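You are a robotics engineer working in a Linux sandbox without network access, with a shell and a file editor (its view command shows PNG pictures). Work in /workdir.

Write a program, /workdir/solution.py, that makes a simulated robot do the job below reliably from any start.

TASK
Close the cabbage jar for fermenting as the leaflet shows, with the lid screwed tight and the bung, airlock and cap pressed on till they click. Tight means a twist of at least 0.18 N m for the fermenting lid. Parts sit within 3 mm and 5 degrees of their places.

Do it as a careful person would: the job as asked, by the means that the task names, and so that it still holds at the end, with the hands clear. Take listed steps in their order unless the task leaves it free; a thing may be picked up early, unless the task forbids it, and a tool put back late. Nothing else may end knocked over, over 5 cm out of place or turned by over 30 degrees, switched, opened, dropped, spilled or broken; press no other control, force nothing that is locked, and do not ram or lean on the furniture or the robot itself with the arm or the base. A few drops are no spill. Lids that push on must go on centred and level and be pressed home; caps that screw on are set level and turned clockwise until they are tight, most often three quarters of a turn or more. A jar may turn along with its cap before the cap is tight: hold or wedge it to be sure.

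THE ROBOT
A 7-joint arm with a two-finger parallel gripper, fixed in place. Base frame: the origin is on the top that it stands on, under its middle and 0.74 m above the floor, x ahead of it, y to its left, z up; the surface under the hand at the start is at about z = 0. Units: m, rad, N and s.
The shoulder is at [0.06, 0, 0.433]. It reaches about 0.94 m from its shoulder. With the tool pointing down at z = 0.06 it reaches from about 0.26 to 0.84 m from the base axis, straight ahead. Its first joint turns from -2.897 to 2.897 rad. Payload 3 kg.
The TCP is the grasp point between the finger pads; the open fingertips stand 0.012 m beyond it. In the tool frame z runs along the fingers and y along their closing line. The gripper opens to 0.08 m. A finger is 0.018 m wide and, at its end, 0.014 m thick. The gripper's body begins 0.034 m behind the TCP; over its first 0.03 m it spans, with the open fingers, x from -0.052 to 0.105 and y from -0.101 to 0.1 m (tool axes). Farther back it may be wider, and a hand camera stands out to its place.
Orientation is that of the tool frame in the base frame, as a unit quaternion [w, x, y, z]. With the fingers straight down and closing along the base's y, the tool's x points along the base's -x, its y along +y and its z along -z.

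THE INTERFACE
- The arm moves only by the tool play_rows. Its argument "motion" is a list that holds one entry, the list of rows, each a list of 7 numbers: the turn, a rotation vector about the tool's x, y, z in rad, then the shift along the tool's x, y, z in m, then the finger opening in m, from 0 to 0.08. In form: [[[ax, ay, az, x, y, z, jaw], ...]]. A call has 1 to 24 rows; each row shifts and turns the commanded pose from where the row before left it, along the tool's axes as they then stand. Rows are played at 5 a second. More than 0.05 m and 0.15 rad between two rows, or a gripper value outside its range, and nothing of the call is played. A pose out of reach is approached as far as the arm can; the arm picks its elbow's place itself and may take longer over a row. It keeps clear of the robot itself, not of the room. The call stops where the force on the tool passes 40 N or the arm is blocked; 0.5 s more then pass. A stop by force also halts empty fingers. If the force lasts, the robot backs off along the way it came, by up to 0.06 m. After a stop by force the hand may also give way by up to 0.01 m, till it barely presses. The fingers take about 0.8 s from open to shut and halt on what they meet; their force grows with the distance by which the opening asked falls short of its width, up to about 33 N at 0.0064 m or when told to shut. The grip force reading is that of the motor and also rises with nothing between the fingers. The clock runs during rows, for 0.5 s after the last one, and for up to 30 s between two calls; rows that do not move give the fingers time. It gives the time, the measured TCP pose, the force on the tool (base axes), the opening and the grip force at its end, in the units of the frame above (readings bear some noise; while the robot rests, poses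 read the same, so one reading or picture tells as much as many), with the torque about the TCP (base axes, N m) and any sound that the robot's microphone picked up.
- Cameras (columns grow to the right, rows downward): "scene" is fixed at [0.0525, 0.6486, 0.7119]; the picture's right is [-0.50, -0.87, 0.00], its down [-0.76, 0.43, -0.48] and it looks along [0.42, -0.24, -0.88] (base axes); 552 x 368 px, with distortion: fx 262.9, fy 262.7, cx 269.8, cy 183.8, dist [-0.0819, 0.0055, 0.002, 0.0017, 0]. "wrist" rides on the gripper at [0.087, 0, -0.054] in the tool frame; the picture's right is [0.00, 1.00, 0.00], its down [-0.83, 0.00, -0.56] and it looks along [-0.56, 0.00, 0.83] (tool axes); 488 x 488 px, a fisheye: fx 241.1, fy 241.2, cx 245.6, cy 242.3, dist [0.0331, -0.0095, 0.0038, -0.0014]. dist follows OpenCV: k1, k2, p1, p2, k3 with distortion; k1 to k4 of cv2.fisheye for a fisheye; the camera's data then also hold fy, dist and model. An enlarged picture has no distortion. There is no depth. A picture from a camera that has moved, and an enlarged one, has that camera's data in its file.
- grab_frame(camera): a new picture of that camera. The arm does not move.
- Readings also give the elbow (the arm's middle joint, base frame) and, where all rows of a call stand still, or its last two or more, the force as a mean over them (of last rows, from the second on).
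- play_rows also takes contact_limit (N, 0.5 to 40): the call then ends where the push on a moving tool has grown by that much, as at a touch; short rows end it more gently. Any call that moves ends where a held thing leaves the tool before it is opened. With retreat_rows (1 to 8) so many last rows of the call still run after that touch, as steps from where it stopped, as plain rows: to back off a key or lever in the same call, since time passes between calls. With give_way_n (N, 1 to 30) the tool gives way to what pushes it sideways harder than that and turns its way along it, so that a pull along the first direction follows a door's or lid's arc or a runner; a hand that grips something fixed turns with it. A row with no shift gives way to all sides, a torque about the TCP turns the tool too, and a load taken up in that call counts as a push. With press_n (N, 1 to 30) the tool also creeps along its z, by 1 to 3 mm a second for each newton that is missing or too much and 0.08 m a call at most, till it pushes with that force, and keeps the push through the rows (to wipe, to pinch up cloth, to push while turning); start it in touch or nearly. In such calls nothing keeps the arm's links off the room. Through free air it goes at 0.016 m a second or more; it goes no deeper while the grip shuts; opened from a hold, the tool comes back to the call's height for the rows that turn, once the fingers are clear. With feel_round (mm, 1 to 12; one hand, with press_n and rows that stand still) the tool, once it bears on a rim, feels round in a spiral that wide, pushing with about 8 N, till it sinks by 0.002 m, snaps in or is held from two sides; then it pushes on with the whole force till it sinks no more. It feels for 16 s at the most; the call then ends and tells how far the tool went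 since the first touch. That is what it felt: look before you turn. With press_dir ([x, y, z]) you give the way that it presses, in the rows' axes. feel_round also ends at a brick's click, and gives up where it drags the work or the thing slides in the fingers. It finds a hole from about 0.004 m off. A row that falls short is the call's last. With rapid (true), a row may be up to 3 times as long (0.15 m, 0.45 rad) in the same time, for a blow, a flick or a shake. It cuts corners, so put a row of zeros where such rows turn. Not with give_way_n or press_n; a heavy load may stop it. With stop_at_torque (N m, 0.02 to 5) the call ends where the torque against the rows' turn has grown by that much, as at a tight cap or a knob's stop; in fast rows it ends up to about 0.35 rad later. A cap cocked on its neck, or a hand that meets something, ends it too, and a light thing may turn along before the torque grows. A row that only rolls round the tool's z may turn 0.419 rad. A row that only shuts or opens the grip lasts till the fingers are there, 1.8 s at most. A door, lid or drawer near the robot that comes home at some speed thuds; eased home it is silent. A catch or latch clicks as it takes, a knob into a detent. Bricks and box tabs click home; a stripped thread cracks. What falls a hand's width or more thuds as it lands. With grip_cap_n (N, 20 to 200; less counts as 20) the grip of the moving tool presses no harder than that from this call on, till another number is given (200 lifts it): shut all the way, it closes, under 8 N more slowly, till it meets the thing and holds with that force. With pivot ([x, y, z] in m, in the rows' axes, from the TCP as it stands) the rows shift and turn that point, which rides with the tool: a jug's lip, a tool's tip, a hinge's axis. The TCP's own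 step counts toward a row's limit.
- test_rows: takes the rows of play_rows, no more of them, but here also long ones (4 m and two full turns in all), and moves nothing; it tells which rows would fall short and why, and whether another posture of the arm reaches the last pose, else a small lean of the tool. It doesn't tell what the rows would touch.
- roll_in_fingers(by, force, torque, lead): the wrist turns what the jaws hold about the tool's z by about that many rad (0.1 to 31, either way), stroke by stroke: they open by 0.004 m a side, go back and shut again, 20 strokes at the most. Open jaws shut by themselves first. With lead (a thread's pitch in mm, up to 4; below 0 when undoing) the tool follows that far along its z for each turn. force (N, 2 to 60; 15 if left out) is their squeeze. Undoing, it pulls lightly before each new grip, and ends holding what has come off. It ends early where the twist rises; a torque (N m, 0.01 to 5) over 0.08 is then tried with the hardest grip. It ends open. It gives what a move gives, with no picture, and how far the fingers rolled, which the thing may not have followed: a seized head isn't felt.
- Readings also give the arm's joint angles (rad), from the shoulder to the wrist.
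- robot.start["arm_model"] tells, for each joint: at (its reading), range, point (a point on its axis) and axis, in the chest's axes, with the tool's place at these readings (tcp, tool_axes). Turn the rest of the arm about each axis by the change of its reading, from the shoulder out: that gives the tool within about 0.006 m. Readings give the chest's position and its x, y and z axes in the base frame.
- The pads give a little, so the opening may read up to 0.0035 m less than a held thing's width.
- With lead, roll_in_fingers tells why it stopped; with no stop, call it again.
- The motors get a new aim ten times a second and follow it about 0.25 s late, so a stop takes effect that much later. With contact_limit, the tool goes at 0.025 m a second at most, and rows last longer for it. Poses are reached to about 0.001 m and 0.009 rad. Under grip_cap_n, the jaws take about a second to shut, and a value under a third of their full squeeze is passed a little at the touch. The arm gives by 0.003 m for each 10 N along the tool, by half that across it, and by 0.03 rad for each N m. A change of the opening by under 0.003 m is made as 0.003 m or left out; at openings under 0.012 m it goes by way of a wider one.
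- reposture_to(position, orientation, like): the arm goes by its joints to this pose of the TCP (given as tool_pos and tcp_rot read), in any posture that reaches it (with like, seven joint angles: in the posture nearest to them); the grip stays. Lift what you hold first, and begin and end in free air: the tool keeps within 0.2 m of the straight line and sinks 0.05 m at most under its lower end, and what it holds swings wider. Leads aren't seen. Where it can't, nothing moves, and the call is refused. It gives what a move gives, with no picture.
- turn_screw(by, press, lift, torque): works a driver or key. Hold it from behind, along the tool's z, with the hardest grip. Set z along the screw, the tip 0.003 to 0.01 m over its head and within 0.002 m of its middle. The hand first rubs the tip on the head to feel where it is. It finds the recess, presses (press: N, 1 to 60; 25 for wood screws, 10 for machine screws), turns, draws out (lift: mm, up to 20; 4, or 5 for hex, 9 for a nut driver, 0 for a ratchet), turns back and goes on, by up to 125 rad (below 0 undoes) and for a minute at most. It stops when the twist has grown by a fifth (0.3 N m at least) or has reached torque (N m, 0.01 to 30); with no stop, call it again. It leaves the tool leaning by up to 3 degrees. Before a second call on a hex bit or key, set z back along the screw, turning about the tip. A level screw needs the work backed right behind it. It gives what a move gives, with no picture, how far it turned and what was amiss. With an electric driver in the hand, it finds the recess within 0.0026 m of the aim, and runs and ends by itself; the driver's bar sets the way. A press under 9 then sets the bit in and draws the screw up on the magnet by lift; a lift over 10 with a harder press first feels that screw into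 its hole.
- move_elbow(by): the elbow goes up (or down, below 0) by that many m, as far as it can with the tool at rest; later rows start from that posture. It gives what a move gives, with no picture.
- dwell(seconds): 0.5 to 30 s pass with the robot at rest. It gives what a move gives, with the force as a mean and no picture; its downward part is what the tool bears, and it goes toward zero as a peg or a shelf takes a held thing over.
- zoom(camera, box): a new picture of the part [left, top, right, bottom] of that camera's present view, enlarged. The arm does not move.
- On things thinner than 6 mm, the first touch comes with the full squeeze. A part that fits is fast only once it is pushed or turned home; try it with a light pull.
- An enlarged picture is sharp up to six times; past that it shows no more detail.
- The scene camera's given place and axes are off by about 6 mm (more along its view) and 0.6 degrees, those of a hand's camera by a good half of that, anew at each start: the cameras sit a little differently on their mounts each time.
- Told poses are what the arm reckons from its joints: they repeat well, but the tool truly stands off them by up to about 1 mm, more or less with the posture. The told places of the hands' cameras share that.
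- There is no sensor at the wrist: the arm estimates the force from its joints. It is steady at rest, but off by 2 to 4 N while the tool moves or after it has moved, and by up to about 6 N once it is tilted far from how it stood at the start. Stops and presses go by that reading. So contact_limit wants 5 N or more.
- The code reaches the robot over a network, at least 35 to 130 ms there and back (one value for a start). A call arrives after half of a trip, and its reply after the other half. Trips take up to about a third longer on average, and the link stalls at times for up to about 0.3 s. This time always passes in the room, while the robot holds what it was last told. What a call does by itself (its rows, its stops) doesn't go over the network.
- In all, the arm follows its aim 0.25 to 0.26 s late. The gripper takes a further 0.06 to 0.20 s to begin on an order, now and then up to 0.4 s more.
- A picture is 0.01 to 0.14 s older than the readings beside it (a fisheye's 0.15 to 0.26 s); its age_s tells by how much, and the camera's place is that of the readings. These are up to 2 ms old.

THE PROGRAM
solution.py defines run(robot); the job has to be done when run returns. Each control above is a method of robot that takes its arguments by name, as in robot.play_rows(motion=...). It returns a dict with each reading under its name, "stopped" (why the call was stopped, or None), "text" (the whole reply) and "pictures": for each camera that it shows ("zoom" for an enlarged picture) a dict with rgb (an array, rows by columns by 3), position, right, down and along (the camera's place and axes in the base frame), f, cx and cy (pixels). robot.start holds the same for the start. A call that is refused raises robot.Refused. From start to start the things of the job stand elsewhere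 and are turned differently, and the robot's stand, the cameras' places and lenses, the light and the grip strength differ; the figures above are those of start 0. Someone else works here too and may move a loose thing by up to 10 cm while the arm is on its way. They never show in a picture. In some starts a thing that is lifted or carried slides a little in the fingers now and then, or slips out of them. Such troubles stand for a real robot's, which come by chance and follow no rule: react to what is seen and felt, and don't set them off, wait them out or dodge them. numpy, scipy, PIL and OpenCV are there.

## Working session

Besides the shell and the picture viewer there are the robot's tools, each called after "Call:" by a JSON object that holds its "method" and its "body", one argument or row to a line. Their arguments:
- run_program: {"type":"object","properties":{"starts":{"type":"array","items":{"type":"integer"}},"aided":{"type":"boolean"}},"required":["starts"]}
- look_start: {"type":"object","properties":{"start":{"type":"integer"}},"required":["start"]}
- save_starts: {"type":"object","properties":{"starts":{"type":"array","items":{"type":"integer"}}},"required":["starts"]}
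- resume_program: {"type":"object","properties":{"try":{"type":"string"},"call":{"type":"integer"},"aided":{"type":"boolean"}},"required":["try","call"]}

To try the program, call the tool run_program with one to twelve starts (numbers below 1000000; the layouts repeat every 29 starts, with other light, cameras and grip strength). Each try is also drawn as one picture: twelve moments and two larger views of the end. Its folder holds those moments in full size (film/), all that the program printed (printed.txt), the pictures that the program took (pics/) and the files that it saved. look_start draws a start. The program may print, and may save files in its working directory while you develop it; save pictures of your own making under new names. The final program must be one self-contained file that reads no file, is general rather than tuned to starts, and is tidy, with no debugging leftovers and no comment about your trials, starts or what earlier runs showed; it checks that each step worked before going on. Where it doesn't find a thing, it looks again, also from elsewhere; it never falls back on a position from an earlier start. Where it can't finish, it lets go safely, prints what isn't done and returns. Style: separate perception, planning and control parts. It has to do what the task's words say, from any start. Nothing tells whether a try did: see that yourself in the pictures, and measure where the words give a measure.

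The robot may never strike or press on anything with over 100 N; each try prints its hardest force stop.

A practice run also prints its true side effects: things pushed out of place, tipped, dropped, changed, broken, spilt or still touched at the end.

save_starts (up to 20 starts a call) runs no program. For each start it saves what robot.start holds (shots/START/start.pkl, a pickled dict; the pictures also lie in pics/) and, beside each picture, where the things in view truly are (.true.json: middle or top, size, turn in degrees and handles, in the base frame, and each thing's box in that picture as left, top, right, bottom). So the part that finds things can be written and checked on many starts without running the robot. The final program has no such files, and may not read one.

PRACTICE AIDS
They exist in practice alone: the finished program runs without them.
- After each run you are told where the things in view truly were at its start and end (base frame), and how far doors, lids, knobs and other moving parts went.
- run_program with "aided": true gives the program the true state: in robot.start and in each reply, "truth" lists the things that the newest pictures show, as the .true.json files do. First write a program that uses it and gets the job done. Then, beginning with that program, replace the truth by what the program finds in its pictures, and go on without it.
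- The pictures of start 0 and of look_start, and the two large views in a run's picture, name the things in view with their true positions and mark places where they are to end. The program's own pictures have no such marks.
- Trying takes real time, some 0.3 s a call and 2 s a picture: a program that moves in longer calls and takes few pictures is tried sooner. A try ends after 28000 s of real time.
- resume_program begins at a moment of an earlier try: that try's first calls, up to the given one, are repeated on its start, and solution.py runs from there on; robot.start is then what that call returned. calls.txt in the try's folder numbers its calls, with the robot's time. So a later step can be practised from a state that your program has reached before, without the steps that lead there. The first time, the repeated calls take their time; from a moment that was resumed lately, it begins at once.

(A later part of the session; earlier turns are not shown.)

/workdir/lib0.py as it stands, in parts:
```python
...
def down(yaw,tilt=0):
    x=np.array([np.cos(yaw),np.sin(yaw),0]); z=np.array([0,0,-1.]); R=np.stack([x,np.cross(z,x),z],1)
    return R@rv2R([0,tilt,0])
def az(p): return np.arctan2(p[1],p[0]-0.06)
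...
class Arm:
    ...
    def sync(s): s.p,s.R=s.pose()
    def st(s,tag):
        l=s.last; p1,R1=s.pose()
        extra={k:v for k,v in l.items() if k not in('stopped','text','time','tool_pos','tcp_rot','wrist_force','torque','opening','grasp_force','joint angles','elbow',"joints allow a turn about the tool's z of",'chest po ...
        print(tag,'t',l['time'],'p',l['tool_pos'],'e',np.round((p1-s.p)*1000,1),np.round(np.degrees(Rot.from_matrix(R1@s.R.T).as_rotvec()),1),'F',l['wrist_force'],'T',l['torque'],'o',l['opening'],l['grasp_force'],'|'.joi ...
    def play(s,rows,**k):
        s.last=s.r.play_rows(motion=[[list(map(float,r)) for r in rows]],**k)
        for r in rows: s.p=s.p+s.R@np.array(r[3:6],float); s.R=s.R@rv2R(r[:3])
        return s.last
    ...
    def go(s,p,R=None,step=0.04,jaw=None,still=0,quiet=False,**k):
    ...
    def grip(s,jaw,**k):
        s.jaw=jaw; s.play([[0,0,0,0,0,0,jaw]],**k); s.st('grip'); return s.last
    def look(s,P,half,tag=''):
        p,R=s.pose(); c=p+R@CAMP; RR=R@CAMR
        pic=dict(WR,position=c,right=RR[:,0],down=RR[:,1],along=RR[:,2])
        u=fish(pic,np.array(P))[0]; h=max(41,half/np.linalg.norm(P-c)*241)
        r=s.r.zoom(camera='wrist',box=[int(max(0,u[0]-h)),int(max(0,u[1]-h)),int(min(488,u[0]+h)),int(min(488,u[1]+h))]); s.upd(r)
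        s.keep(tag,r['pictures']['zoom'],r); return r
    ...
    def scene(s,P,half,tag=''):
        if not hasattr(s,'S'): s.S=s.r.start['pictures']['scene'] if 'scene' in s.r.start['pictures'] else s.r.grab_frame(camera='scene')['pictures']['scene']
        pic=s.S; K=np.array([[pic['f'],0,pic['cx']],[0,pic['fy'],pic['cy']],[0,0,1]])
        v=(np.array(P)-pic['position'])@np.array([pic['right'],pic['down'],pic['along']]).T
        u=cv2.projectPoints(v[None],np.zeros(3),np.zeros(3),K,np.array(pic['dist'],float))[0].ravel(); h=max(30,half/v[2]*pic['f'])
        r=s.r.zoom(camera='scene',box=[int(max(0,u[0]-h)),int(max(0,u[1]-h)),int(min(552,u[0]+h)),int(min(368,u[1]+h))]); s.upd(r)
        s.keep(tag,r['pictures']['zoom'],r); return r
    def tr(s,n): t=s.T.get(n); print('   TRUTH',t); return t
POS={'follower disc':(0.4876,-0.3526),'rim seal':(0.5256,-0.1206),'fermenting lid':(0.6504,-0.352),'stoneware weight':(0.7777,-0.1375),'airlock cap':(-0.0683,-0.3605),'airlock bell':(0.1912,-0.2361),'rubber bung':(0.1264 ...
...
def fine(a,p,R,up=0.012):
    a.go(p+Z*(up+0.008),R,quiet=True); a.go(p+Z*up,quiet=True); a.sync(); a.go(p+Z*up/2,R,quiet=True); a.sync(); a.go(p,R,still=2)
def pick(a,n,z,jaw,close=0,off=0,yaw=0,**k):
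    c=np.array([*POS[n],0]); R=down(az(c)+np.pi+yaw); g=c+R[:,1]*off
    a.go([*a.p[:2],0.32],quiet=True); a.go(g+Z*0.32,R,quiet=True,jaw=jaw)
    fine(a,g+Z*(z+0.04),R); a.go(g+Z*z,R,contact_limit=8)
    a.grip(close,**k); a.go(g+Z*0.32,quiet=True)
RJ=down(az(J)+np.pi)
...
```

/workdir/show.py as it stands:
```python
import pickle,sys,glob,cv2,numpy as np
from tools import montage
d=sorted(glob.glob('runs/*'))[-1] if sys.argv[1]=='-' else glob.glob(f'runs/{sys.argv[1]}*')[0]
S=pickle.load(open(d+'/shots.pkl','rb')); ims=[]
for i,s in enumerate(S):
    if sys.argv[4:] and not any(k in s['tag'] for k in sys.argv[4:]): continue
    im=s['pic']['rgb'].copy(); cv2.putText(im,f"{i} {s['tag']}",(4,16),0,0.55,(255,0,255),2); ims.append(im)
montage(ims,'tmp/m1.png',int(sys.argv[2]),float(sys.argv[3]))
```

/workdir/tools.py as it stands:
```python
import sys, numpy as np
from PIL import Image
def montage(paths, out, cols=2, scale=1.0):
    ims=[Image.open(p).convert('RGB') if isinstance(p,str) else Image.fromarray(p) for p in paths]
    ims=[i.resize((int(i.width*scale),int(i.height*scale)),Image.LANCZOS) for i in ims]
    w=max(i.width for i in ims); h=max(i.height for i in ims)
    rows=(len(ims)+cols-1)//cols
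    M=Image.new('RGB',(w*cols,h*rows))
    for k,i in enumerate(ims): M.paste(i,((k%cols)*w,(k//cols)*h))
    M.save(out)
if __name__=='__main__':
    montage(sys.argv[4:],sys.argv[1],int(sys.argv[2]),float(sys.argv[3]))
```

```bash
cd /workdir && cat meas.py && cat top.py && cat runs/028_start13/printed.txt | tail -60 && tail -20 runs/028_start13/calls.txt
```

```text
import pickle,numpy as np,cv2,sys
from scipy.spatial.transform import Rotation as Rot
from scipy.optimize import least_squares
from tools import montage
def rv2R(v): return Rot.from_rotvec(v).as_matrix()
def cam(pic,corr):
    R=np.stack([pic['right'],pic['down'],pic['along']],1); c=np.array(pic['position'])
    return c+R@corr[:3],R@rv2R(corr[3:])
def proj(pic,corr,P):
    c,R=cam(pic,corr); v=(P-c)@R
    return v[:,:2]/v[:,2:]*pic['f']+[pic['cx'],pic['cy']]
def inside(prof):
    img=np.zeros((1600,700),np.uint8); cv2.fillPoly(img,[np.round(np.array([(r*10,z*10+20) for r,z in prof])).astype(np.int32)],1)
    return cv2.erode(img,np.ones((5,5),np.uint8))
def visible(img,P,c):
    d=c-P; d/=np.linalg.norm(d,axis=1)[:,None]; t=np.arange(0.0003,0.11,0.0005)
    Q=P[:,None]+d[:,None]*t[None,:,None]
    r=(np.hypot(Q[...,0],Q[...,1])*1e4).astype(int); z=(Q[...,2]*1e4+20).astype(int)
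    return ~img[np.clip(z,0,1599),np.clip(r,0,699)].any(1)
def search(lab,u,n,L):
    s=np.arange(-L-2,L+2.01,0.5); t=np.stack([-n[:,1],n[:,0]],1); acc=0
    for k in (-2,-1,0,1,2):
        q=(u[:,None]+n[:,None]*s[None,:,None]+k*t[:,None]).astype(np.float32)
        acc=acc+cv2.remap(lab,q[...,0],q[...,1],cv2.INTER_LINEAR,borderMode=cv2.BORDER_REPLICATE)/5
    g=np.linalg.norm(acc[:,4:]-acc[:,:-4],axis=2); s=s[2:-2]
    pk=(g[:,1:-1]>=g[:,:-2])&(g[:,1:-1]>=g[:,2:])
    sc=np.minimum(g[:,1:-1],25)*pk*np.exp(-0.5*(s[1:-1]/(0.7*L))**2)
    i=sc.argmax(1)+1; k=np.arange(len(u)); a,b,c=g[k,i-1],g[k,i],g[k,i+1]
    off=s[i]+0.25*np.clip((a-c)/np.minimum(a-2*b+c,-1e-6),-1,1)
    return off,np.where(sc.max(1)>0,b,0)
ANG=np.linspace(0,2*np.pi,90,endpoint=False)
def circ(r,z): return np.stack([r*np.cos(ANG),r*np.sin(ANG),np.full(len(ANG),z)],1)/1000
if __name__=='__main__':
    S=[s for s in pickle.load(open('runs/006_start13/shots.pkl','rb'))]
    M={'follower disc':([(0,0),(34,0),(34,3.5),(5.5,3.5),(5.5,46),(3.5,49),(0,49)],[1,2,5]),
       'rim seal':([(34,0),(43,0),(43,11),(34,11)],[0,1,2,3]),
       'fermenting lid':([(9,0),(47.5,0),(47.5,24),(21,24),(21,42),(9,42)],[1,2,5]),
       'stoneware weight':([(7,0),(32,0),(32,19),(13.5,19),(13.5,40),(7,40)],[1,2,4,5]),
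       'airlock cap':([(0,0),(20,0),(20,14),(19,15),(0,15)],[1,2]),
       'airlock bell':([(0,0),(11.5,0),(11.5,30),(10.5,31),(0,31)],[1,2]),
       'rubber bung':([(5,0),(8.5,0),(8.5,9),(12.5,9),(12.5,21),(6,21),(5,19.5)],[3,4,5])}
    names=list(M); corr=np.zeros(6); pos={}; prof={n:np.array(M[n][0],float) for n in M}
    for s in S:
        if s['tag'] in M:
            s['lab']=cv2.GaussianBlur(cv2.cvtColor(s['pic']['rgb'],cv2.COLOR_RGB2LAB).astype(np.float32),(0,0),0.8)*np.float32([.6,1,1])
            pos[s['tag']]=np.array([t for t in s['truth'] if t['name']==s['tag']][0]['centre'][:2]+[0.])
    true={n:pos[n].copy() for n in pos}
    for it,L in enumerate([30,30,20,15,10,8,5,4,3,3]):
        obs=[]
        for s in S:
            n=s['tag']
            if n not in M: continue
            img=inside(prof[n]); c,R=cam(s['pic'],corr)
            for k in M[n][1]:
                P=circ(*prof[n][k]); v=visible(img,P,c-pos[n]); u=proj(s['pic'],corr,P+pos[n])
                t=np.roll(u,-1,0)-np.roll(u,1,0); nn=np.stack([t[:,1],-t[:,0]],1)/np.linalg.norm(t,axis=1)[:,None]
                v&=(u>5).all(1)&(u<482).all(1)
                if v.sum()<3: continue
                off,g=search(s['lab'],u[v],nn[v],L); ok=g>3
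                idx=np.where(v)[0][ok]; obs.append((s,n,k,idx,nn[idx],u[idx]+nn[idx]*off[ok,None]))
        free=[(n,k) for n in names for k in M[n][1]] if it>=3 else []
        def unpack(x):
            cr=x[:6]; ps={n:np.r_[x[6+3*i:9+3*i]] for i,n in enumerate(names)}; pf={n:prof[n].copy() for n in names}
            for j,(n,k) in enumerate(free): pf[n][k]=x[6+3*len(names)+2*j:][:2]*1000
            return cr,ps,pf
        def res(x,detail=False):
            cr,ps,pf=unpack(x)
            out=[((proj(s['pic'],cr,circ(*pf[n][k])[idx]+ps[n])-e)*nn).sum(1) for s,n,k,idx,nn,e in obs]
            if detail: return out
            pr=[cr[:3]/0.003,cr[3:]/0.006]+[[ps[n][2]/0.0005] for n in names]
            for n,k in free:
                d=pf[n][k]-M[n][0][k]; known=np.array([M[n][0][k][0]==max(p[0] for p in M[n][0]),M[n][0][k][1] in (0,max(p[1] for p in M[n][0]))])
                pr.append(d/np.where(known,0.05,2))
            return np.concatenate(out+pr)
        x=np.r_[corr,np.concatenate([pos[n] for n in names]),np.ravel([prof[n][k] for n,k in free])/1000]
        r=least_squares(res,x,loss='soft_l1',f_scale=max(0.7,L/6),x_scale=1e-3,max_nfev=12)
        corr,pos,prof=unpack(r.x); print(L,np.round(corr*1000,2),np.median(abs(r.fun)))
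    for n in names: print(n,np.round((pos[n]-true[n])*1000,2),[tuple(np.round(prof[n][k],1).tolist()) for k in M[n][1]])
    pickle.dump((corr,pos,prof),open('tmp/meas13.pkl','wb'))
    ims=[]
    for n in names:
        s=[s for s in S if s['tag']==n][1]; im=s['pic']['rgb'].copy()
        for k in M[n][1]:
            P=circ(*prof[n][k]); v=visible(inside(prof[n]),P,cam(s['pic'],corr)[0]-pos[n])
            for p in proj(s['pic'],corr,P+pos[n])[v]: cv2.circle(im,tuple(np.round(p).astype(int).tolist()),1,(255,255,0),-1)
        ims.append(im)
    ims+=[s['pic']['rgb'] for s in S if s['tag']=='cabbage jar'][1::2]
    montage(ims,'tmp/m1.png',3,1.2)
import json,glob,cv2,numpy as np,sys
from tools import montage
def truth(s):
    T={}
    for f in glob.glob(f'/workdir/shots/{s}/pics/*.true.json'):
        d=json.load(open(f))
        for t in (d if isinstance(d,list) else d.get('things',d.get('truth',[]))): T[t['name']]=t
    return T
def draw(T,title):
    k=330; im=np.full((560,520,3),255,np.uint8)
    P=lambda p:(int(260-p[1]*k),int(340-p[0]*k))
    cv2.rectangle(im,P((-0.195,-0.125)),P((0.143,0.22)),(150,150,150),-1)
    for r in (0.2,0.4,0.6,0.78): cv2.circle(im,P((0.06,0)),int(r*k),(220,220,220),1)
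    col={'follower disc':(180,180,180),'stoneware weight':(90,110,140),'rim seal':(255,0,0),'fermenting lid':(0,160,0),'rubber bung':(0,0,0),'airlock':(0,200,220),'airlock bell':(255,160,0),'airlock cap':(0,0,255)}
    for n,t in T.items():
        c=np.array(t.get('centre',t.get('top'))[:2]); y=np.radians(t.get('yaw',0)); sz=t['size']
        if n=='airlock':
            cv2.arrowedLine(im,P(c-0.04*np.array([np.cos(y),np.sin(y)])),P(c+0.04*np.array([np.cos(y),np.sin(y)])),col[n],4,tipLength=0.4)
        elif n in col: cv2.circle(im,P(c),int(sz[0]/2*k),col[n],-1)
        elif n in('green cabbage','kraut mixing bowl'): cv2.circle(im,P(c),int(sz[0]/2*k),(100,100,0),1)
        else:
            if n=='cabbage jar': sz=[.14,.14]
            R=np.array([[np.cos(y),-np.sin(y)],[np.sin(y),np.cos(y)]])
            cv2.polylines(im,[np.array([P(c+R@(np.array(d)*sz[:2]/2)) for d in((1,1),(1,-1),(-1,-1),(-1,1))])],True,(200,0,200) if n=='leaflet' else (120,70,0),2 if n in('leaflet','cabbage jar') else 1)
    cv2.putText(im,title,(5,20),0,0.7,(0,0,0),2)
    return im
if __name__=='__main__':
    montage([draw(truth(s),str(s)) for s in range(15)],'tmp/m1.png',4,0.95)
    for n,t in truth(13).items(): print(t)
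grip t 218.1 p [0.3603, -0.2547, 0.1867] e [-0.1  0.   0. ] [-0.1  0.1  0.2] F [0.2, 0.8, -1.1] T [-0.15, -0.02, -0.11] o 0.0403 0.0 mean force: [0.19, 0.91, -1.01] 
go t 219.3 p [0.3603, -0.2552, 0.2847] e [ 0.  -0.4 -5.3] [-0.3  0.2 -0.4] F [0.6, 0.2, -0.7] T [-0.12, -0.03, -0.19] o 0.0403 0.1  
go t 227.0 p [0.1886, -0.3525, 0.0596] e [ 0.7  0.5 -0.4] [ 0.1  0.  -0.1] F [-0.8, 0.0, -0.4] T [0.0, -0.11, 0.0] o 0.0555 0.0 mean force: [-0.7, 0.1, -0.52] 
go t 229.3 p [0.1885, -0.3525, 0.0166] e [ 0.6  0.5 -0.4] [ 0.1 -0.1 -0.1] F [1.0, -0.1, -0.9] T [-0.06, 0.01, 0.0] o 0.0555 0.1  
grip t 231.0 p [0.1885, -0.3524, 0.0166] e [ 0.6  0.6 -0.4] [ 0.1 -0.1 -0.1] F [1.0, 0.0, -0.6] T [-0.05, 0.01, 0.0] o 0.0331 25.0 mean force: [1.01, -0.12, -0.72] 
go t 235.9 p [0.4515, -0.0601, 0.2805] e [ 1.5 -0.1  0.5] [0.5 0.1 0.1] F [-0.3, 0.6, -2.5] T [-0.25, -0.21, -0.07] o 0.0327 24.9  
go t 240.5 p [0.4491, -0.0598, 0.0297] e [-0.9  0.2 -0.3] [-0.1  0.2 -0. ] F [0.6, -0.4, -0.6] T [-0.02, 0.15, -0.12] o 0.0327 24.4 mean force: [0.57, -0.16, -0.57] 
go t 241.7 p [0.4499, -0.0594, 0.016] e [-0.1  0.6  0. ] [-0.1  0.1  0. ] F [-0.7, -1.4, -0.3] T [0.05, -0.07, 0.01] o 0.0327 24.9  
grip t 242.7 p [0.4497, -0.0594, 0.0157] e [-0.3  0.6 -0.3] [-0.1  0.1  0. ] F [-0.9, -1.5, -0.5] T [0.06, -0.08, -0.01] o 0.0376 0.0 mean force: [-0.94, -1.51, -0.63] 
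grip t 245.3 p [0.4498, -0.0594, 0.0158] e [-0.2  0.6 -0.2] [-0.1  0.1  0. ] F [-0.9, -1.5, -0.6] T [0.06, -0.08, 0.0] o 0.0547 0.1 mean force: [-0.91, -1.5, -0.59] 
go t 246.7 p [0.4498, -0.0587, 0.0796] e [-0.2  1.3 -0.4] [-0.1  0.1  0. ] F [1.0, 1.4, -2.1] T [-0.26, -0.07, -0.26] o 0.0547 0.0 mean force: [0.5, 0.67, -1.46] 
   TRUTH {'name': 'airlock', 'centre': [0.442, -0.068, 0.017], 'size': [0.034, 0.034, 0.079], 'yaw': -90.0, 'tilt': 90, 'foot_top_z': [-0.004, 0.039]}
go t 248.7 p [0.4622, -0.067, 0.1379] e [ 0.7  1.  -0.6] [-0.1  0.3  0.3] F [-0.5, 0.3, -2.3] T [-0.18, 0.2, -0.29] o 0.0547 0.0  
go t 252.5 p [0.4616, -0.0689, 0.0537] e [ 0.1 -0.9  0.2] [ 0.4  0.2 -0.2] F [0.6, -0.7, -1.4] T [-0.18, 0.01, -0.23] o 0.0547 0.0 mean force: [0.43, -0.93, -1.44] 
go t 254.5 p [0.4615, -0.0684, 0.0184] e [ 0.  -0.4 -0.1] [ 0.4  0.2 -0.2] F [0.5, -0.4, -2.3] T [-0.1, -0.04, -0.14] o 0.0547 0.0  
grip t 256.4 p [0.4615, -0.0682, 0.0184] e [ 0.  -0.2 -0.1] [ 0.4  0.2 -0.2] F [0.5, -0.4, -2.3] T [-0.11, -0.03, -0.14] o 0.0331 26.6 mean force: [0.52, -0.35, -2.21] 
go t 258.7 p [0.4621, -0.0703, 0.3189] e [ 0.6 -2.3  0.4] [ 0.3  0.3 -0.1] F [1.4, -1.0, -1.2] T [-0.02, 0.1, -0.53] o 0.0331 25.6  
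go t 262.0 p [0.3599, -0.2535, 0.3175] e [ 0.7  0.3 -1.5] [0.  0.3 0.2] F [2.3, 2.7, -1.6] T [-0.15, 0.13, -0.02] o 0.0331 25.9  
go t 265.7 p [0.3592, -0.2538, 0.2515] e [0.  0.  0.5] [ 0.   0.4 -0.3] F [0.6, 1.6, -0.1] T [-0.07, -0.04, 0.26] o 0.0331 25.9 mean force: [0.66, 1.5, -0.3] 
   TRUTH {'name': 'airlock', 'centre': [0.36, -0.255, 0.232], 'size': [0.034, 0.034, 0.079], 'yaw': 155.0, 'tilt': 0, 'foot_top_z': [0.192, 0.272]}
go t 267.0 p [0.3598, -0.2535, 0.2341] e [0.6 0.3 0.1] [ 0.   0.4 -0.3] F [0.4, 0.1, -0.6] T [0.21, 0.04, 0.38] o 0.0331 25.5  
   TRUTH {'name': 'airlock', 'centre': [0.361, -0.255, 0.215], 'size': [0.034, 0.034, 0.079], 'yaw': 155.0, 'tilt': 0, 'foot_top_z': [0.175, 0.254]}
grip t 268.1 p [0.3597, -0.2537, 0.2342] e [0.5 0.1 0.2] [ 0.   0.4 -0.3] F [0.4, 0.1, -0.3] T [0.23, 0.04, 0.39] o 0.0547 0.0 mean force: [0.37, 0.11, -0.46] 
go t 269.8 p [0.3329, -0.2305, 0.2692] e [ 0.7  0.4 -0.2] [ 0.   0.4 -0.3] F [1.1, 1.3, 0.5] T [0.0, 0.06, 0.12] o 0.0547 0.0 mean force: [0.98, 1.72, 0.6] 
   TRUTH {'name': 'airlock', 'centre': [0.36, -0.255, 0.208], 'size': [0.034, 0.034, 0.079], 'yaw': 157.0, 'tilt': 1, 'foot_top_z': [0.168, 0.247]}
   TRUTH {'name': 'rubber bung', 'centre': [0.36, -0.255, 0.173], 'size': [0.025, 0.025, 0.021], 'yaw': 50.0, 'tilt': 1, 'foot_top_z': [0.163, 0.184]}
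go t 270.9 p [0.3611, -0.2542, 0.3202] e [0.8 0.6 0.2] [ 0.1  0.6 -0.5] F [1.1, 2.1, -2.0] T [-0.08, -0.01, 0.09] o 0.0547 0.1  
re t 274.8 p [0.36, -0.2545, 0.3203] e [-0.3  0.3  0.3] [29.3 34.3 -0.1] F [0.8, 0.3, -1.3] T [-0.19, 0.0, -0.15] o 0.0547 0.1  
[-0.887, -0.293, 0.19, 2.704, 0.084, 0.731, -0.061]
go t 278.4 p [0.3601, -0.2553, 0.2798] e [-0.2 -0.5 -0.2] [-0.2 -0.3  0.2] F [0.8, 0.4, -1.6] T [-0.22, 0.11, 0.08] o 0.0547 0.0 mean force: [0.75, 0.39, -1.62] 
   TRUTH {'name': 'airlock', 'centre': [0.36, -0.255, 0.208], 'size': [0.034, 0.034, 0.079], 'yaw': 157.0, 'tilt': 1, 'foot_top_z': [0.168, 0.247]}
190 256.4 s play_rows
191 258.7 s play_rows
192 262.0 s play_rows
193 262.9 s play_rows
194 263.7 s play_rows
195 264.5 s play_rows
196 265.7 s play_rows
197 265.8 s zoom
198 267.0 s play_rows
199 267.1 s zoom
200 268.1 s play_rows
201 269.8 s play_rows
202 269.9 s zoom
203 270.9 s play_rows
204 274.8 s reposture_to
205 275.6 s play_rows
206 276.4 s play_rows
207 277.2 s play_rows
208 278.4 s play_rows
209 278.4 s zoom
```

```bash
cd /workdir && cat > body.py <<'EOF'
def run(robot):
    a=Arm(robot); J2=np.array([0.3603,-0.2548,0]); a.jaw=0.055
    n='airlock'
    fine(a,J2+Z*0.255,RJ); a.go(J2+Z*0.237,RJ,contact_limit=6); a.grip(0.028); a.look(J+Z*0.23,0.04,'held'); a.tr(n)
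    a.go(a.p+Z*0.004); a.play([[0,0,0.1,0,0,0,a.jaw]]*5); a.st('turned'); a.look(J+Z*0.23,0.04,'turned'); a.tr(n); a.tr('rubber bung')
    for f in (6,10,14,18,24):
        a.play([[0,0,0,0,0,0,a.jaw]]*8,press_n=f); a.st(f'press {f}')
        if a.last.get('heard'): break
    a.look(J+Z*0.23,0.04,'pressed'); a.tr(n); a.tr('rubber bung')
    if not a.last.get('heard'):
        for i in range(9):
            a.play([[0,0,0.1,0,0,0,a.jaw]]*2,press_n=10); a.st(f'twist {i}')
            if a.last.get('heard'): break
        a.look(J+Z*0.23,0.04,'twisted'); a.tr(n); a.tr('rubber bung')
    a.grip(0.055); a.sync(); a.go(a.p+Z*0.08); a.sync()
    # bell
    pick(a,'airlock bell',0.024,0.04,close=0.018)
    a.go(J2+Z*0.32,RJ); fine(a,J2+Z*0.28,RJ); a.look(J+Z*0.255,0.04,'bell hover'); a.tr('airlock bell')
    a.go(J2+Z*0.259,RJ,contact_limit=6); a.look(J+Z*0.255,0.04,'bell in'); a.tr('airlock bell')
    a.grip(0.032); a.go(J2+Z*0.28,RJ,still=2); a.look(J+Z*0.24,0.04,'bell dropped'); a.tr('airlock bell')
    a.scene(J+Z*0.22,0.06,'scene')
    pick(a,'airlock cap',0.015,0.06,close=0.034)
    a.go(J2+Z*0.32,RJ); fine(a,J2+Z*0.27,RJ); a.look(J+Z*0.255,0.04,'cap hover'); a.tr('airlock cap')
EOF
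cat lib0.py body.py > solution.py
```

```text
(no output)
```

Call:
{"method": "resume_program", "body": {
  "try": "028_start13",
  "call": 209,
  "aided": true
}}

```text
start 13: the program ran to its end; ended at 344 s after 54 calls; force stops 0; side effects: kr cap is still touched; picture: runs/029_start13/film.png
truly, at the start (base frame, m): follower disc middle [0.487, -0.353, 0.025], turned -88.0 degrees; stoneware weight middle [0.778, -0.138, 0.02], turned -135.0 degrees; rim seal middle [0.526, -0.121, 0.006], turned 115.0 degrees; airlock bell middle [0.191, -0.236, 0.016], turned 126.0 degrees; fermenting lid middle [0.65, -0.352, 0.021], turned 87.0 degrees; rubber bung middle [0.126, -0.364, 0.011], turned -21.0 degrees; airlock middle [0.181, -0.357, 0.017], turned -150.0 degrees; airlock cap middle [-0.069, -0.36, 0.008], turned 46.0 degrees
truly, at the end (base frame, m): follower disc middle [0.36, -0.255, 0.119], turned -92.0 degrees; airlock bell middle [0.191, -0.236, 0.016], turned 126.0 degrees; fermenting lid middle [0.36, -0.255, 0.151], turned -119.0 degrees; rubber bung middle [0.36, -0.255, 0.173], turned 52.0 degrees; airlock middle [0.36, -0.256, 0.207], turned 115.0 degrees; airlock cap middle [0.36, -0.255, 0.263], turned 115.0 degrees; cabbage jar middle [0.36, -0.255, 0.079], turned 175.0 degrees; leaflet middle [0.346, -0.537, 0.133], turned 175.0 degrees; drying block middle [0.03, -0.24, 0.011], turned -180.0 degrees
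meet the robot's body; short by 0.035 m and 0.0 rad) ['out of reach, approached as far as the arm can']
grip t 307.1 p [0.1908, -0.2358, 0.2684] e [0. 0. 0.] [0. 0. 0.] F [0.3, 0.7, -1.3] T [-0.11, 0.09, -0.1] o 0.0179 0.1 mean force: [0.28, 0.68, -1.29] 
go t 310.4 p [0.3599, -0.2546, 0.3196] e [-0.4  0.2 -0.4] [0.2 0.4 0.2] F [-1.2, -0.4, 0.0] T [-0.03, -0.09, -0.13] o 0.0179 0.1  
go t 314.1 p [0.3599, -0.2548, 0.28] e [-0.4  0.   0. ] [ 0.2 -0.2 -0.2] F [0.7, -0.4, -0.5] T [0.04, 0.0, -0.02] o 0.0179 0.0 mean force: [0.5, -0.5, -0.58] 
   TRUTH {'name': 'airlock bell', 'centre': [0.191, -0.236, 0.016], 'size': [0.023, 0.023, 0.031], 'yaw': 126.0, 'tilt': 0, 'foot_top_z': [0.0, 0.031]}
go t 315.6 p [0.3603, -0.2546, 0.2595] e [0.  0.2 0.5] [ 0.2 -0.2 -0.2] F [-0.2, 0.0, -0.7] T [-0.11, -0.27, -0.03] o 0.0179 0.1  
   TRUTH {'name': 'airlock bell', 'centre': [0.191, -0.236, 0.016], 'size': [0.023, 0.023, 0.031], 'yaw': 126.0, 'tilt': 0, 'foot_top_z': [0.0, 0.031]}
grip t 316.6 p [0.3602, -0.2546, 0.2595] e [-0.1  0.2  0.5] [ 0.2 -0.2 -0.2] F [-0.1, -0.1, -0.8] T [-0.11, -0.26, -0.04] o 0.0319 0.0 mean force: [-0.13, -0.08, -0.81] 
go t 318.0 p [0.3601, -0.2547, 0.2798] e [-0.2  0.1 -0.2] [ 0.2 -0.2 -0.2] F [0.0, 0.8, -3.0] T [-0.17, -0.05, -0.26] o 0.0319 0.1 mean force: [-0.13, 0.7, -2.58] 
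   TRUTH {'name': 'airlock bell', 'centre': [0.191, -0.236, 0.016], 'size': [0.023, 0.023, 0.031], 'yaw': 126.0, 'tilt': 0, 'foot_top_z': [0.0, 0.031]}
go t 323.9 p [-0.0684, -0.3581, 0.3199] e [-0.1  2.4 -0.1] [ 0.2 -0.3 -0.2] F [2.0, 0.6, -1.4] T [-0.17, 0.16, -0.06] o 0.06 0.0  
go t 329.2 p [-0.068, -0.361, 0.0551] e [ 0.3 -0.5  0.1] [0.  0.2 0.4] F [0.7, -0.4, -1.7] T [-0.12, -0.01, -0.04] o 0.06 0.0 mean force: [0.61, -0.57, -1.58] 
go t 331.6 p [-0.0681, -0.3609, 0.0152] e [ 0.2 -0.4  0.2] [0.  0.2 0.4] F [0.6, -0.8, -1.5] T [-0.08, 0.02, -0.08] o 0.06 0.1  
grip t 332.8 p [-0.068, -0.3609, 0.0152] e [ 0.3 -0.4  0.2] [0.  0.2 0.4] F [0.6, -0.9, -1.4] T [-0.07, 0.02, -0.07] o 0.0391 25.3 mean force: [0.63, -0.85, -1.41] 
go t 339.4 p [0.36, -0.2541, 0.3199] e [-0.3  0.7 -0.1] [-0.  -0.1  0.1] F [0.8, 0.1, -0.9] T [-0.14, 0.15, -0.12] o 0.0391 25.4  
go t 343.7 p [0.3603, -0.2552, 0.2702] e [ 0.  -0.4  0.2] [-0.1  0.4  0.1] F [1.2, -1.1, -1.5] T [-0.03, -0.04, -0.18] o 0.0391 25.4 mean force: [1.07, -1.41, -1.74] 
   TRUTH {'name': 'airlock cap', 'centre': [0.36, -0.255, 0.263], 'size': [0.04, 0.04, 0.015], 'yaw': 115.0, 'tilt': 0, 'foot_top_z': [0.255, 0.271]}
```

```bash
cd /workdir && head -c 7000 runs/029_start13/printed.txt; python3 show.py 029 4 0.8
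```

```text
go t 282.3 p [0.3602, -0.2549, 0.2551] e [-0.1 -0.1  0.1] [-0.  -0.1  0. ] F [-0.7, -0.7, -1.4] T [-0.13, -0.17, -0.18] o 0.0547 0.1 mean force: [-0.65, -0.73, -1.43] 
go t 283.6 p [0.3599, -0.2546, 0.2373] e [-0.4  0.2  0.3] [-0.  -0.1  0. ] F [-0.7, 0.1, -2.3] T [0.05, 0.02, -0.01] o 0.0547 0.0  
grip t 285.2 p [0.3598, -0.2546, 0.2372] e [-0.5  0.2  0.2] [-0.  -0.1  0. ] F [-0.5, 0.1, -2.0] T [0.06, 0.03, 0.0] o 0.0338 25.4 mean force: [-0.53, 0.12, -1.97] 
   TRUTH {'name': 'airlock', 'centre': [0.36, -0.256, 0.208], 'size': [0.034, 0.034, 0.079], 'yaw': 143.0, 'tilt': 1, 'foot_top_z': [0.168, 0.247]}
go t 286.1 p [0.3598, -0.2545, 0.241] e [-0.5  0.3  0. ] [-0.  -0.1  0. ] F [1.1, 0.0, -3.8] T [0.04, 0.1, -0.11] o 0.0338 26.0  
turned t 287.7 p [0.3602, -0.2546, 0.2418] e [-0.1  0.2  0.8] [-0.2 -0.   0. ] F [1.4, -0.3, -2.1] T [-0.05, 0.21, -0.14] o 0.0338 25.5  
   TRUTH {'name': 'airlock', 'centre': [0.36, -0.256, 0.213], 'size': [0.034, 0.034, 0.079], 'yaw': 114.0, 'tilt': 0, 'foot_top_z': [0.173, 0.252]}
   TRUTH {'name': 'rubber bung', 'centre': [0.36, -0.255, 0.173], 'size': [0.025, 0.025, 0.021], 'yaw': 50.0, 'tilt': 1, 'foot_top_z': [0.163, 0.184]}
press 6 t 290.0 p [0.3606, -0.2547, 0.237] e [ 0.3  0.1 -4. ] [-0.   0.2  0.1] F [-0.3, 3.2, 4.5] T [-0.21, 0.08, -0.05] o 0.0338 25.5 mean force: [-0.09, 2.81, 4.45] 
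press 10 t 292.2 p [0.3607, -0.2549, 0.2369] e [ 0.4 -0.1 -4.1] [-0.1 -0.1  0.1] F [0.2, 4.1, 9.3] T [-0.16, 0.02, 0.0] o 0.0338 25.7 mean force: [-0.79, 4.23, 9.52] 
press 14 t 294.3 p [0.3605, -0.2552, 0.2365] e [ 0.2 -0.4 -4.5] [-0.1 -0.1  0.1] F [-0.5, 4.3, 14.2] T [-0.13, 0.07, -0.01] o 0.0338 26.1 mean force: [-0.67, 4.31, 13.84] 
press 18 t 296.5 p [0.3606, -0.2552, 0.2356] e [ 0.3 -0.4 -5.4] [-0.3 -0.2  0.2] F [-2.5, 4.7, 17.4] T [-0.03, -0.02, -0.06] o 0.0338 25.3 mean force: [-2.15, 4.48, 16.92]|heard: snap ['heard']
   TRUTH {'name': 'airlock', 'centre': [0.361, -0.256, 0.206], 'size': [0.034, 0.034, 0.079], 'yaw': 114.0, 'tilt': 2, 'foot_top_z': [0.166, 0.246]}
   TRUTH {'name': 'rubber bung', 'centre': [0.36, -0.255, 0.173], 'size': [0.025, 0.025, 0.021], 'yaw': 51.0, 'tilt': 1, 'foot_top_z': [0.162, 0.184]}
grip t 298.2 p [0.3606, -0.255, 0.2356] e [ 0.3 -0.2 -5.4] [-0.2 -0.1  0.2] F [0.2, 0.3, -0.3] T [-0.18, -0.05, -0.07] o 0.0547 0.1 mean force: [0.19, 0.39, -0.14] 
go t 299.2 p [0.3606, -0.2548, 0.3087] e [ 0.   0.2 -6.9] [0. 0. 0.] F [0.8, 0.4, -2.9] T [-0.15, 0.02, -0.12] o 0.0547 0.1  
go t 303.0 p [0.1909, -0.2358, 0.2689] e [ -0.3   0.3 184.9] [ 0.  -0.  -0.4] F [0.4, 0.8, -1.1] T [-0.13, 0.07, -0.12] o 0.0399 0.0 out of reach, approached as far as the arm can: row 2 (row 2: the arm would meet the robot's body; short by 0.027 m and 0.0 rad) ['out of reach, approached as far as the arm can']
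go t 303.8 p [0.1908, -0.2358, 0.2684] e [ -0.4   0.3 192.4] [-0.2 -0.   0. ] F [0.4, 0.7, -1.2] T [-0.11, 0.1, -0.1] o 0.0399 0.0 out of reach, approached as far as the arm can: row 1 (row 1: the arm would meet the robot's body; short by 0.039 m and 0.0 rad) ['out of reach, approached as far as the arm can']
go t 304.5 p [0.1908, -0.2358, 0.2684] e [ -0.4   0.3 198.4] [-0.2 -0.  -0.4] F [0.3, 0.7, -1.3] T [-0.09, 0.09, -0.1] o 0.0399 0.0 out of reach, approached as far as the arm can: row 1 (row 1: the arm would meet the robot's body; short by 0.04 m and 0.0 rad) ['out of reach, approached as far as the arm can']
go t 305.4 p [0.1908, -0.2358, 0.2684] e [ -0.4   0.3 204.4] [-0.2 -0.  -0.4] F [0.3, 0.7, -1.4] T [-0.11, 0.08, -0.1] o 0.0399 0.1 out of reach, approached as far as the arm can: row 1 (row 1: the arm would meet the robot's body; short by 0.034 m and 0.0 rad) ['out of reach, approached as far as the arm can']
go t 306.2 p [0.1908, -0.2358, 0.2684] e [ -0.4   0.3 244.4] [-0.2 -0.  -0.4] F [0.3, 0.7, -1.3] T [-0.11, 0.09, -0.1] o 0.0399 0.0 out of reach, approached as far as the arm can: row 1 (row 1: the arm would meet the robot's body; short by 0.035 m and 0.0 rad) ['out of reach, approached as far as the arm can']
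grip t 307.1 p [0.1908, -0.2358, 0.2684] e [0. 0. 0.] [0. 0. 0.] F [0.3, 0.7, -1.3] T [-0.11, 0.09, -0.1] o 0.0179 0.1 mean force: [0.28, 0.68, -1.29] 
go t 310.4 p [0.3599, -0.2546, 0.3196] e [-0.4  0.2 -0.4] [0.2 0.4 0.2] F [-1.2, -0.4, 0.0] T [-0.03, -0.09, -0.13] o 0.0179 0.1  
go t 314.1 p [0.3599, -0.2548, 0.28] e [-0.4  0.   0. ] [ 0.2 -0.2 -0.2] F [0.7, -0.4, -0.5] T [0.04, 0.0, -0.02] o 0.0179 0.0 mean force: [0.5, -0.5, -0.58] 
   TRUTH {'name': 'airlock bell', 'centre': [0.191, -0.236, 0.016], 'size': [0.023, 0.023, 0.031], 'yaw': 126.0, 'tilt': 0, 'foot_top_z': [0.0, 0.031]}
go t 315.6 p [0.3603, -0.2546, 0.2595] e [0.  0.2 0.5] [ 0.2 -0.2 -0.2] F [-0.2, 0.0, -0.7] T [-0.11, -0.27, -0.03] o 0.0179 0.1  
   TRUTH {'name': 'airlock bell', 'centre': [0.191, -0.236, 0.016], 'size': [0.023, 0.023, 0.031], 'yaw': 126.0, 'tilt': 0, 'foot_top_z': [0.0, 0.031]}
grip t 316.6 p [0.3602, -0.2546, 0.2595] e [-0.1  0.2  0.5] [ 0.2 -0.2 -0.2] F [-0.1, -0.1, -0.8] T [-0.11, -0.26, -0.04] o 0.0319 0.0 mean force: [-0.13, -0.08, -0.81] 
go t 318.0 p [0.3601, -0.2547, 0.2798] e [-0.2  0.1 -0.2] [ 0.2 -0.2 -0.2] F [0.0, 0.8, -3.0] T [-0.17, -0.05, -0.26] o 0.0319 0.1 mean force: [-0.13, 0.7, -2.58] 
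   TRUTH {'name': 'airlock bell', 'centre': [0.191, -0.236, 0.016], 'size': [0.023, 0.023, 0.031], 'yaw': 126.0, 'tilt': 0, 'foot_top_z': [0.0, 0.031]}
go t 323.9 p [-0.0684, -0.3581, 0.3199] e [-0.1  2.4 -0.1] [ 0.2 -0.3 -0.2] F [2.0, 0.6, -1.4] T [-0.17, 0.16, -0.06] o 0.06 0.0  
go t 329.2 p [-0.068, -0.361, 0.0551] e [ 0.3 -0.5  0.1] [0.  0.2 0.4] F [0.7, -0.4, -1.7] T [-0.12, -0.01, -0.04] o 0.06 0.0 mean force: [0.61, -0.57, -1.58] 
go t 331.6 p [-0.0681, -0.3609, 0.0152] e [ 0.2 -0.4  0.2] [0.  0.2 0.4] F [0.6, -0.8, -1.5] T [-0.08, 0.02, -0.08] o 0.06 0.1  
grip t 332.8 p [-0.068, -0.3609, 0.0152] e [ 0.3 -0.4  0.2] [0.  0.2 0.4] F [0.6, -0.9, -1.4] T [-0.07, 0.02, -0.07] o 0.0391 25.3 mean force: [0.63, -0.85, -1.41] 
go t 339.4 p [0.36, -0.2541, 0.3199] e [-0.3  0.7 -0.1] [-0.  -0.1  0.1] F [0.8, 0.1, -0.9] T [-0.14, 0.15, -0.12] o 0.0391 25.4  
go t 343.7 p [0.3603, -0.2552, 0.2702] e [ 0.  -0.4  0.2] [-0.1  0.4  0.1] F [1.2, -1.1, -1.5] T [-0.03, -0.04, -0.18] o 0.0391 25.4 mean force: [1.07, -1.41, -1.74] 
   TRUTH {'name': 'airlock cap', 'centre': [0.36, -0.255, 0.263], 'size': [0.04, 0.04, 0.015], 'yaw': 115.0, 'tilt': 0, 'foot_top_z': [0.255, 0.271]}
```

View /workdir/tmp/m1.png

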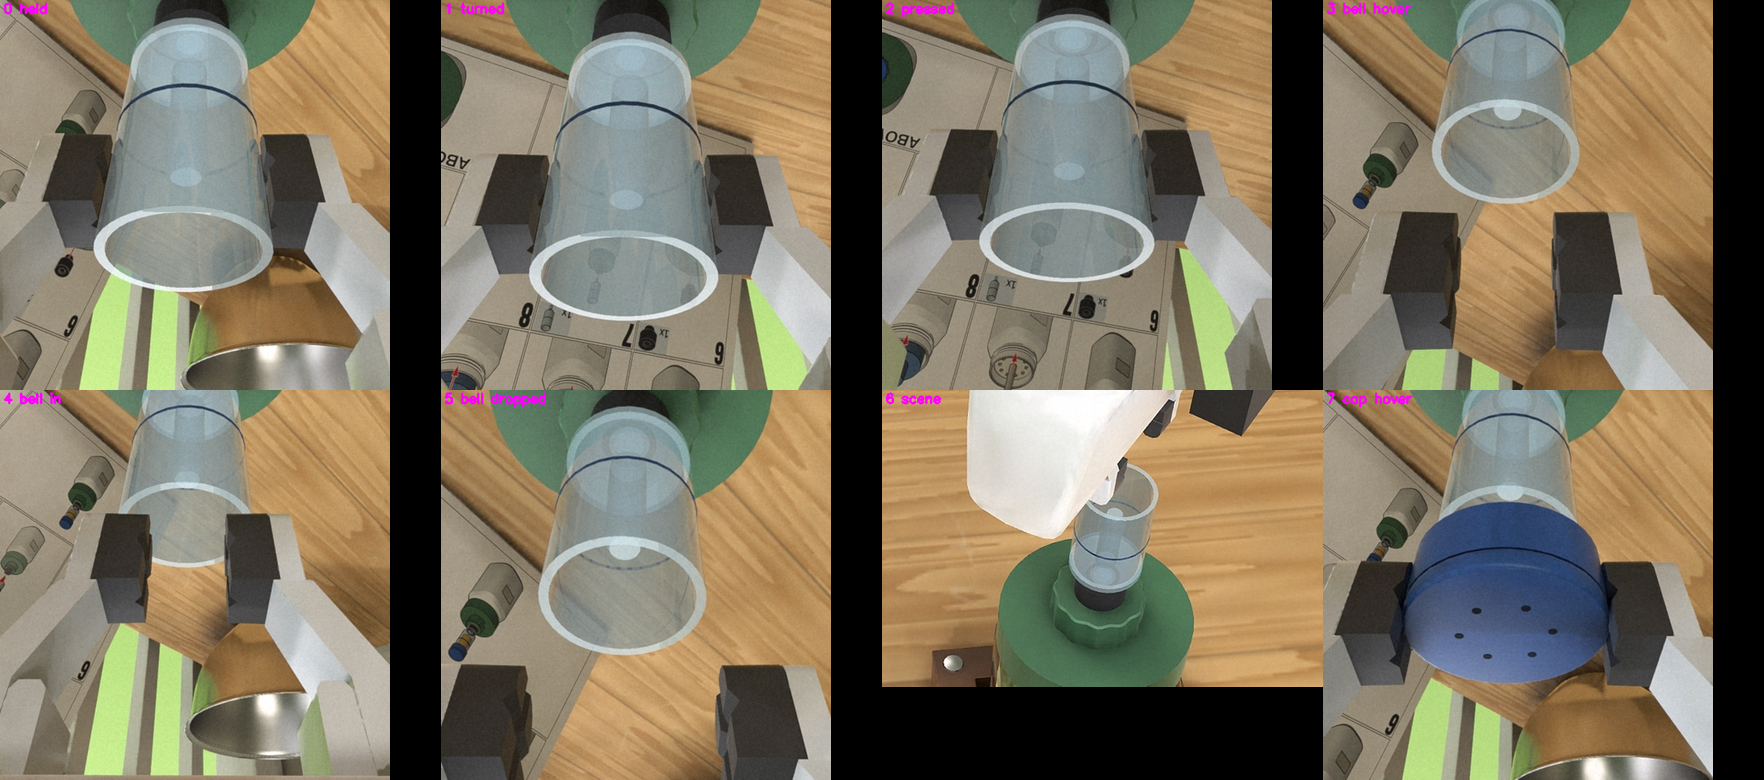

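```bash
cd /workdir && grep -n "299\.\|298\.\|303\." runs/029_start13/calls.txt; cat > body.py <<'EOF'
def run(robot):
    a=Arm(robot); J2=np.array([0.3603,-0.2552,0]); a.jaw=0.055
    c=np.array([*POS['airlock bell'],0]); R=down(az(c)+np.pi); o=c-R[:,0]*0.06
    a.go(o+Z*0.32,R,jaw=0.04); a.go(o+Z*0.1); fine(a,c+Z*0.07,R); a.look(c+Z*0.015,0.04,'bell'); a.go(c+Z*0.033,R,contact_limit=8); a.grip(0.018); a.go(c+Z*0.08); a.go(o+Z*0.1); a.go(o+Z*0.32)
    a.go(J2+Z*0.32,RJ); fine(a,J2+Z*0.29,RJ); a.look(J+Z*0.255,0.04,'bell hover'); a.tr('airlock bell')
    a.go(J2+Z*0.260,RJ,contact_limit=6); a.look(J+Z*0.255,0.04,'bell in'); a.tr('airlock bell')
    a.grip(0.032); a.go(J2+Z*0.28,RJ,still=2); a.look(J+Z*0.24,0.04,'bell dropped'); a.tr('airlock bell')
    a.scene(J+Z*0.22,0.06,'scene')
    n='airlock cap'
    pick(a,n,0.015,0.06,close=0.034)
    a.go(J2+Z*0.32,RJ); fine(a,J2+Z*0.27,RJ); a.look(J+Z*0.255,0.04,'cap hover'); a.tr(n)
    a.go(J2+Z*0.24,RJ,contact_limit=6); a.look(J+Z*0.255,0.04,'cap touch'); a.tr(n); a.tr('airlock')
    for f in (6,10,14,18,24):
        a.play([[0,0,0,0,0,0,a.jaw]]*8,press_n=f); a.st(f'press {f}')
        if a.last.get('heard'): break
    a.look(J+Z*0.24,0.04,'pressed'); a.tr(n); a.tr('airlock')
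    if not a.last.get('heard'):
        for i in range(9):
            a.play([[0,0,0.1,0,0,0,a.jaw]]*2,press_n=10); a.st(f'twist {i}')
            if a.last.get('heard'): break
        a.look(J+Z*0.24,0.04,'twisted'); a.tr(n); a.tr('airlock')
    a.grip(0.055); a.sync(); a.go(a.p+Z*0.05,still=2); a.look(J+Z*0.24,0.06,'done'); a.scene(J+Z*0.22,0.06,'scene')
    for k in a.T: a.tr(k)
EOF
cat lib0.py body.py > solution.py
```

```text
225:225 298.2 s play_rows
226:226 299.2 s play_rows
229:229 303.0 s play_rows
230:230 303.8 s play_rows
```

Call:
{"method": "resume_program", "body": {
  "try": "029_start13",
  "call": 226,
  "aided": true
}}

```text
start 13: the program ran to its end; ended at 371 s after 62 calls; force stops 0; side effects: none; picture: runs/030_start13/film.png
truly, at the start (base frame, m): follower disc middle [0.487, -0.353, 0.025], turned -88.0 degrees; stoneware weight middle [0.778, -0.138, 0.02], turned -135.0 degrees; rim seal middle [0.526, -0.121, 0.006], turned 115.0 degrees; airlock bell middle [0.191, -0.236, 0.016], turned 126.0 degrees; fermenting lid middle [0.65, -0.352, 0.021], turned 87.0 degrees; rubber bung middle [0.126, -0.364, 0.011], turned -21.0 degrees; airlock middle [0.181, -0.357, 0.017], turned -150.0 degrees; airlock cap middle [-0.069, -0.36, 0.008], turned 46.0 degrees
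truly, at the end (base frame, m): follower disc middle [0.36, -0.255, 0.119], turned -92.0 degrees; airlock bell middle [0.361, -0.255, 0.218], turned 106.0 degrees; fermenting lid middle [0.36, -0.255, 0.151], turned -119.0 degrees; rubber bung middle [0.36, -0.255, 0.173], turned 47.0 degrees; airlock middle [0.36, -0.255, 0.207], turned 72.0 degrees; airlock cap middle [0.361, -0.256, 0.243], turned 20.0 degrees; cabbage jar middle [0.36, -0.255, 0.079], turned 175.0 degrees; leaflet middle [0.346, -0.537, 0.133], turned 175.0 degrees; drying block middle [0.03, -0.24, 0.011], turned -180.0 degrees
0.2554, 0.2522] e [ 0.4 -0.6 -0.1] [-0.2 -0.   0.1] F [-1.4, 0.4, 10.2] T [0.09, 0.14, -0.03] o 0.0388 24.0  
twist 6 t 365.7 p [0.3604, -0.2556, 0.2522] e [ 0.4 -0.8 -0.1] [-0.1 -0.1  0.2] F [-0.4, 0.0, 7.9] T [-0.03, 0.16, -0.16] o 0.0388 24.6  
twist 7 t 366.6 p [0.3609, -0.2556, 0.2523] e [ 0.9 -0.8  0. ] [-0.2 -0.1 -0.1] F [0.3, 0.7, 6.7] T [-0.15, 0.05, -0.07] o 0.0388 24.2  
twist 8 t 367.6 p [0.3611, -0.2558, 0.2517] e [ 1.1 -1.  -0.6] [-0.3  0.   0.3] F [-0.6, 2.2, 11.6] T [-0.03, 0.04, 0.0] o 0.0388 23.6  
   TRUTH {'name': 'airlock cap', 'centre': [0.361, -0.256, 0.243], 'size': [0.04, 0.04, 0.015], 'yaw': 19.0, 'tilt': 1, 'foot_top_z': [0.235, 0.25]}
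   TRUTH {'name': 'airlock', 'centre': [0.36, -0.256, 0.206], 'size': [0.034, 0.034, 0.079], 'yaw': 72.0, 'tilt': 1, 'foot_top_z': [0.167, 0.246]}
grip t 369.3 p [0.3611, -0.2558, 0.2517] e [ 1.1 -1.  -0.6] [-0.3  0.   0.3] F [-0.5, -0.9, -0.5] T [-0.03, -0.05, -0.03] o 0.0547 0.1 mean force: [-0.56, -0.71, -0.31] 
go t 370.7 p [0.3597, -0.2555, 0.2974] e [-1.4  0.3 -4.3] [0. 0. 0.] F [0.8, -1.4, -1.3] T [0.01, 0.03, -0.2] o 0.0547 0.0 mean force: [0.59, -1.0, -1.08] 
   TRUTH {'name': 'follower disc', 'centre': [0.36, -0.255, 0.119], 'size': [0.068, 0.068, 0.049], 'yaw': -92.0, 'tilt': 0, 'foot_top_z': [0.095, 0.144]}
   TRUTH {'name': 'airlock bell', 'centre': [0.361, -0.255, 0.218], 'size': [0.023, 0.023, 0.031], 'yaw': 106.0, 'tilt': 1, 'foot_top_z': [0.202, 0.233]}
   TRUTH {'name': 'fermenting lid', 'centre': [0.36, -0.255, 0.151], 'size': [0.095, 0.095, 0.042], 'yaw': -119.0, 'tilt': 0, 'foot_top_z': [0.13, 0.172]}
   TRUTH {'name': 'rubber bung', 'centre': [0.36, -0.255, 0.173], 'size': [0.025, 0.025, 0.021], 'yaw': 47.0, 'tilt': 1, 'foot_top_z': [0.163, 0.184]}
   TRUTH {'name': 'airlock', 'centre': [0.36, -0.255, 0.207], 'size': [0.034, 0.034, 0.079], 'yaw': 72.0, 'tilt': 1, 'foot_top_z': [0.167, 0.246]}
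   TRUTH {'name': 'airlock cap', 'centre': [0.361, -0.256, 0.243], 'size': [0.04, 0.04, 0.015], 'yaw': 20.0, 'tilt': 1, 'foot_top_z': [0.235, 0.25]}
   TRUTH {'name': 'cabbage jar', 'centre': [0.36, -0.255, 0.079], 'size': [0.094, 0.094, 0.138], 'yaw': 175.0, 'tilt': 0, 'foot_top_z': [0.01, 0.148]}
   TRUTH {'name': 'leaflet', 'centre': [0.346, -0.537, 0.133], 'size': [0.42, 0.193, 0.265], 'yaw': 175.0, 'tilt': 0, 'foot_top_z': [0.0, 0.265]}
   TRUTH {'name': 'drying block', 'centre': [0.03, -0.24, 0.011], 'size': [0.13, 0.06, 0.022], 'yaw': -180.0, 'tilt': 0, 'foot_top_z': [0.0, 0.022]}
```

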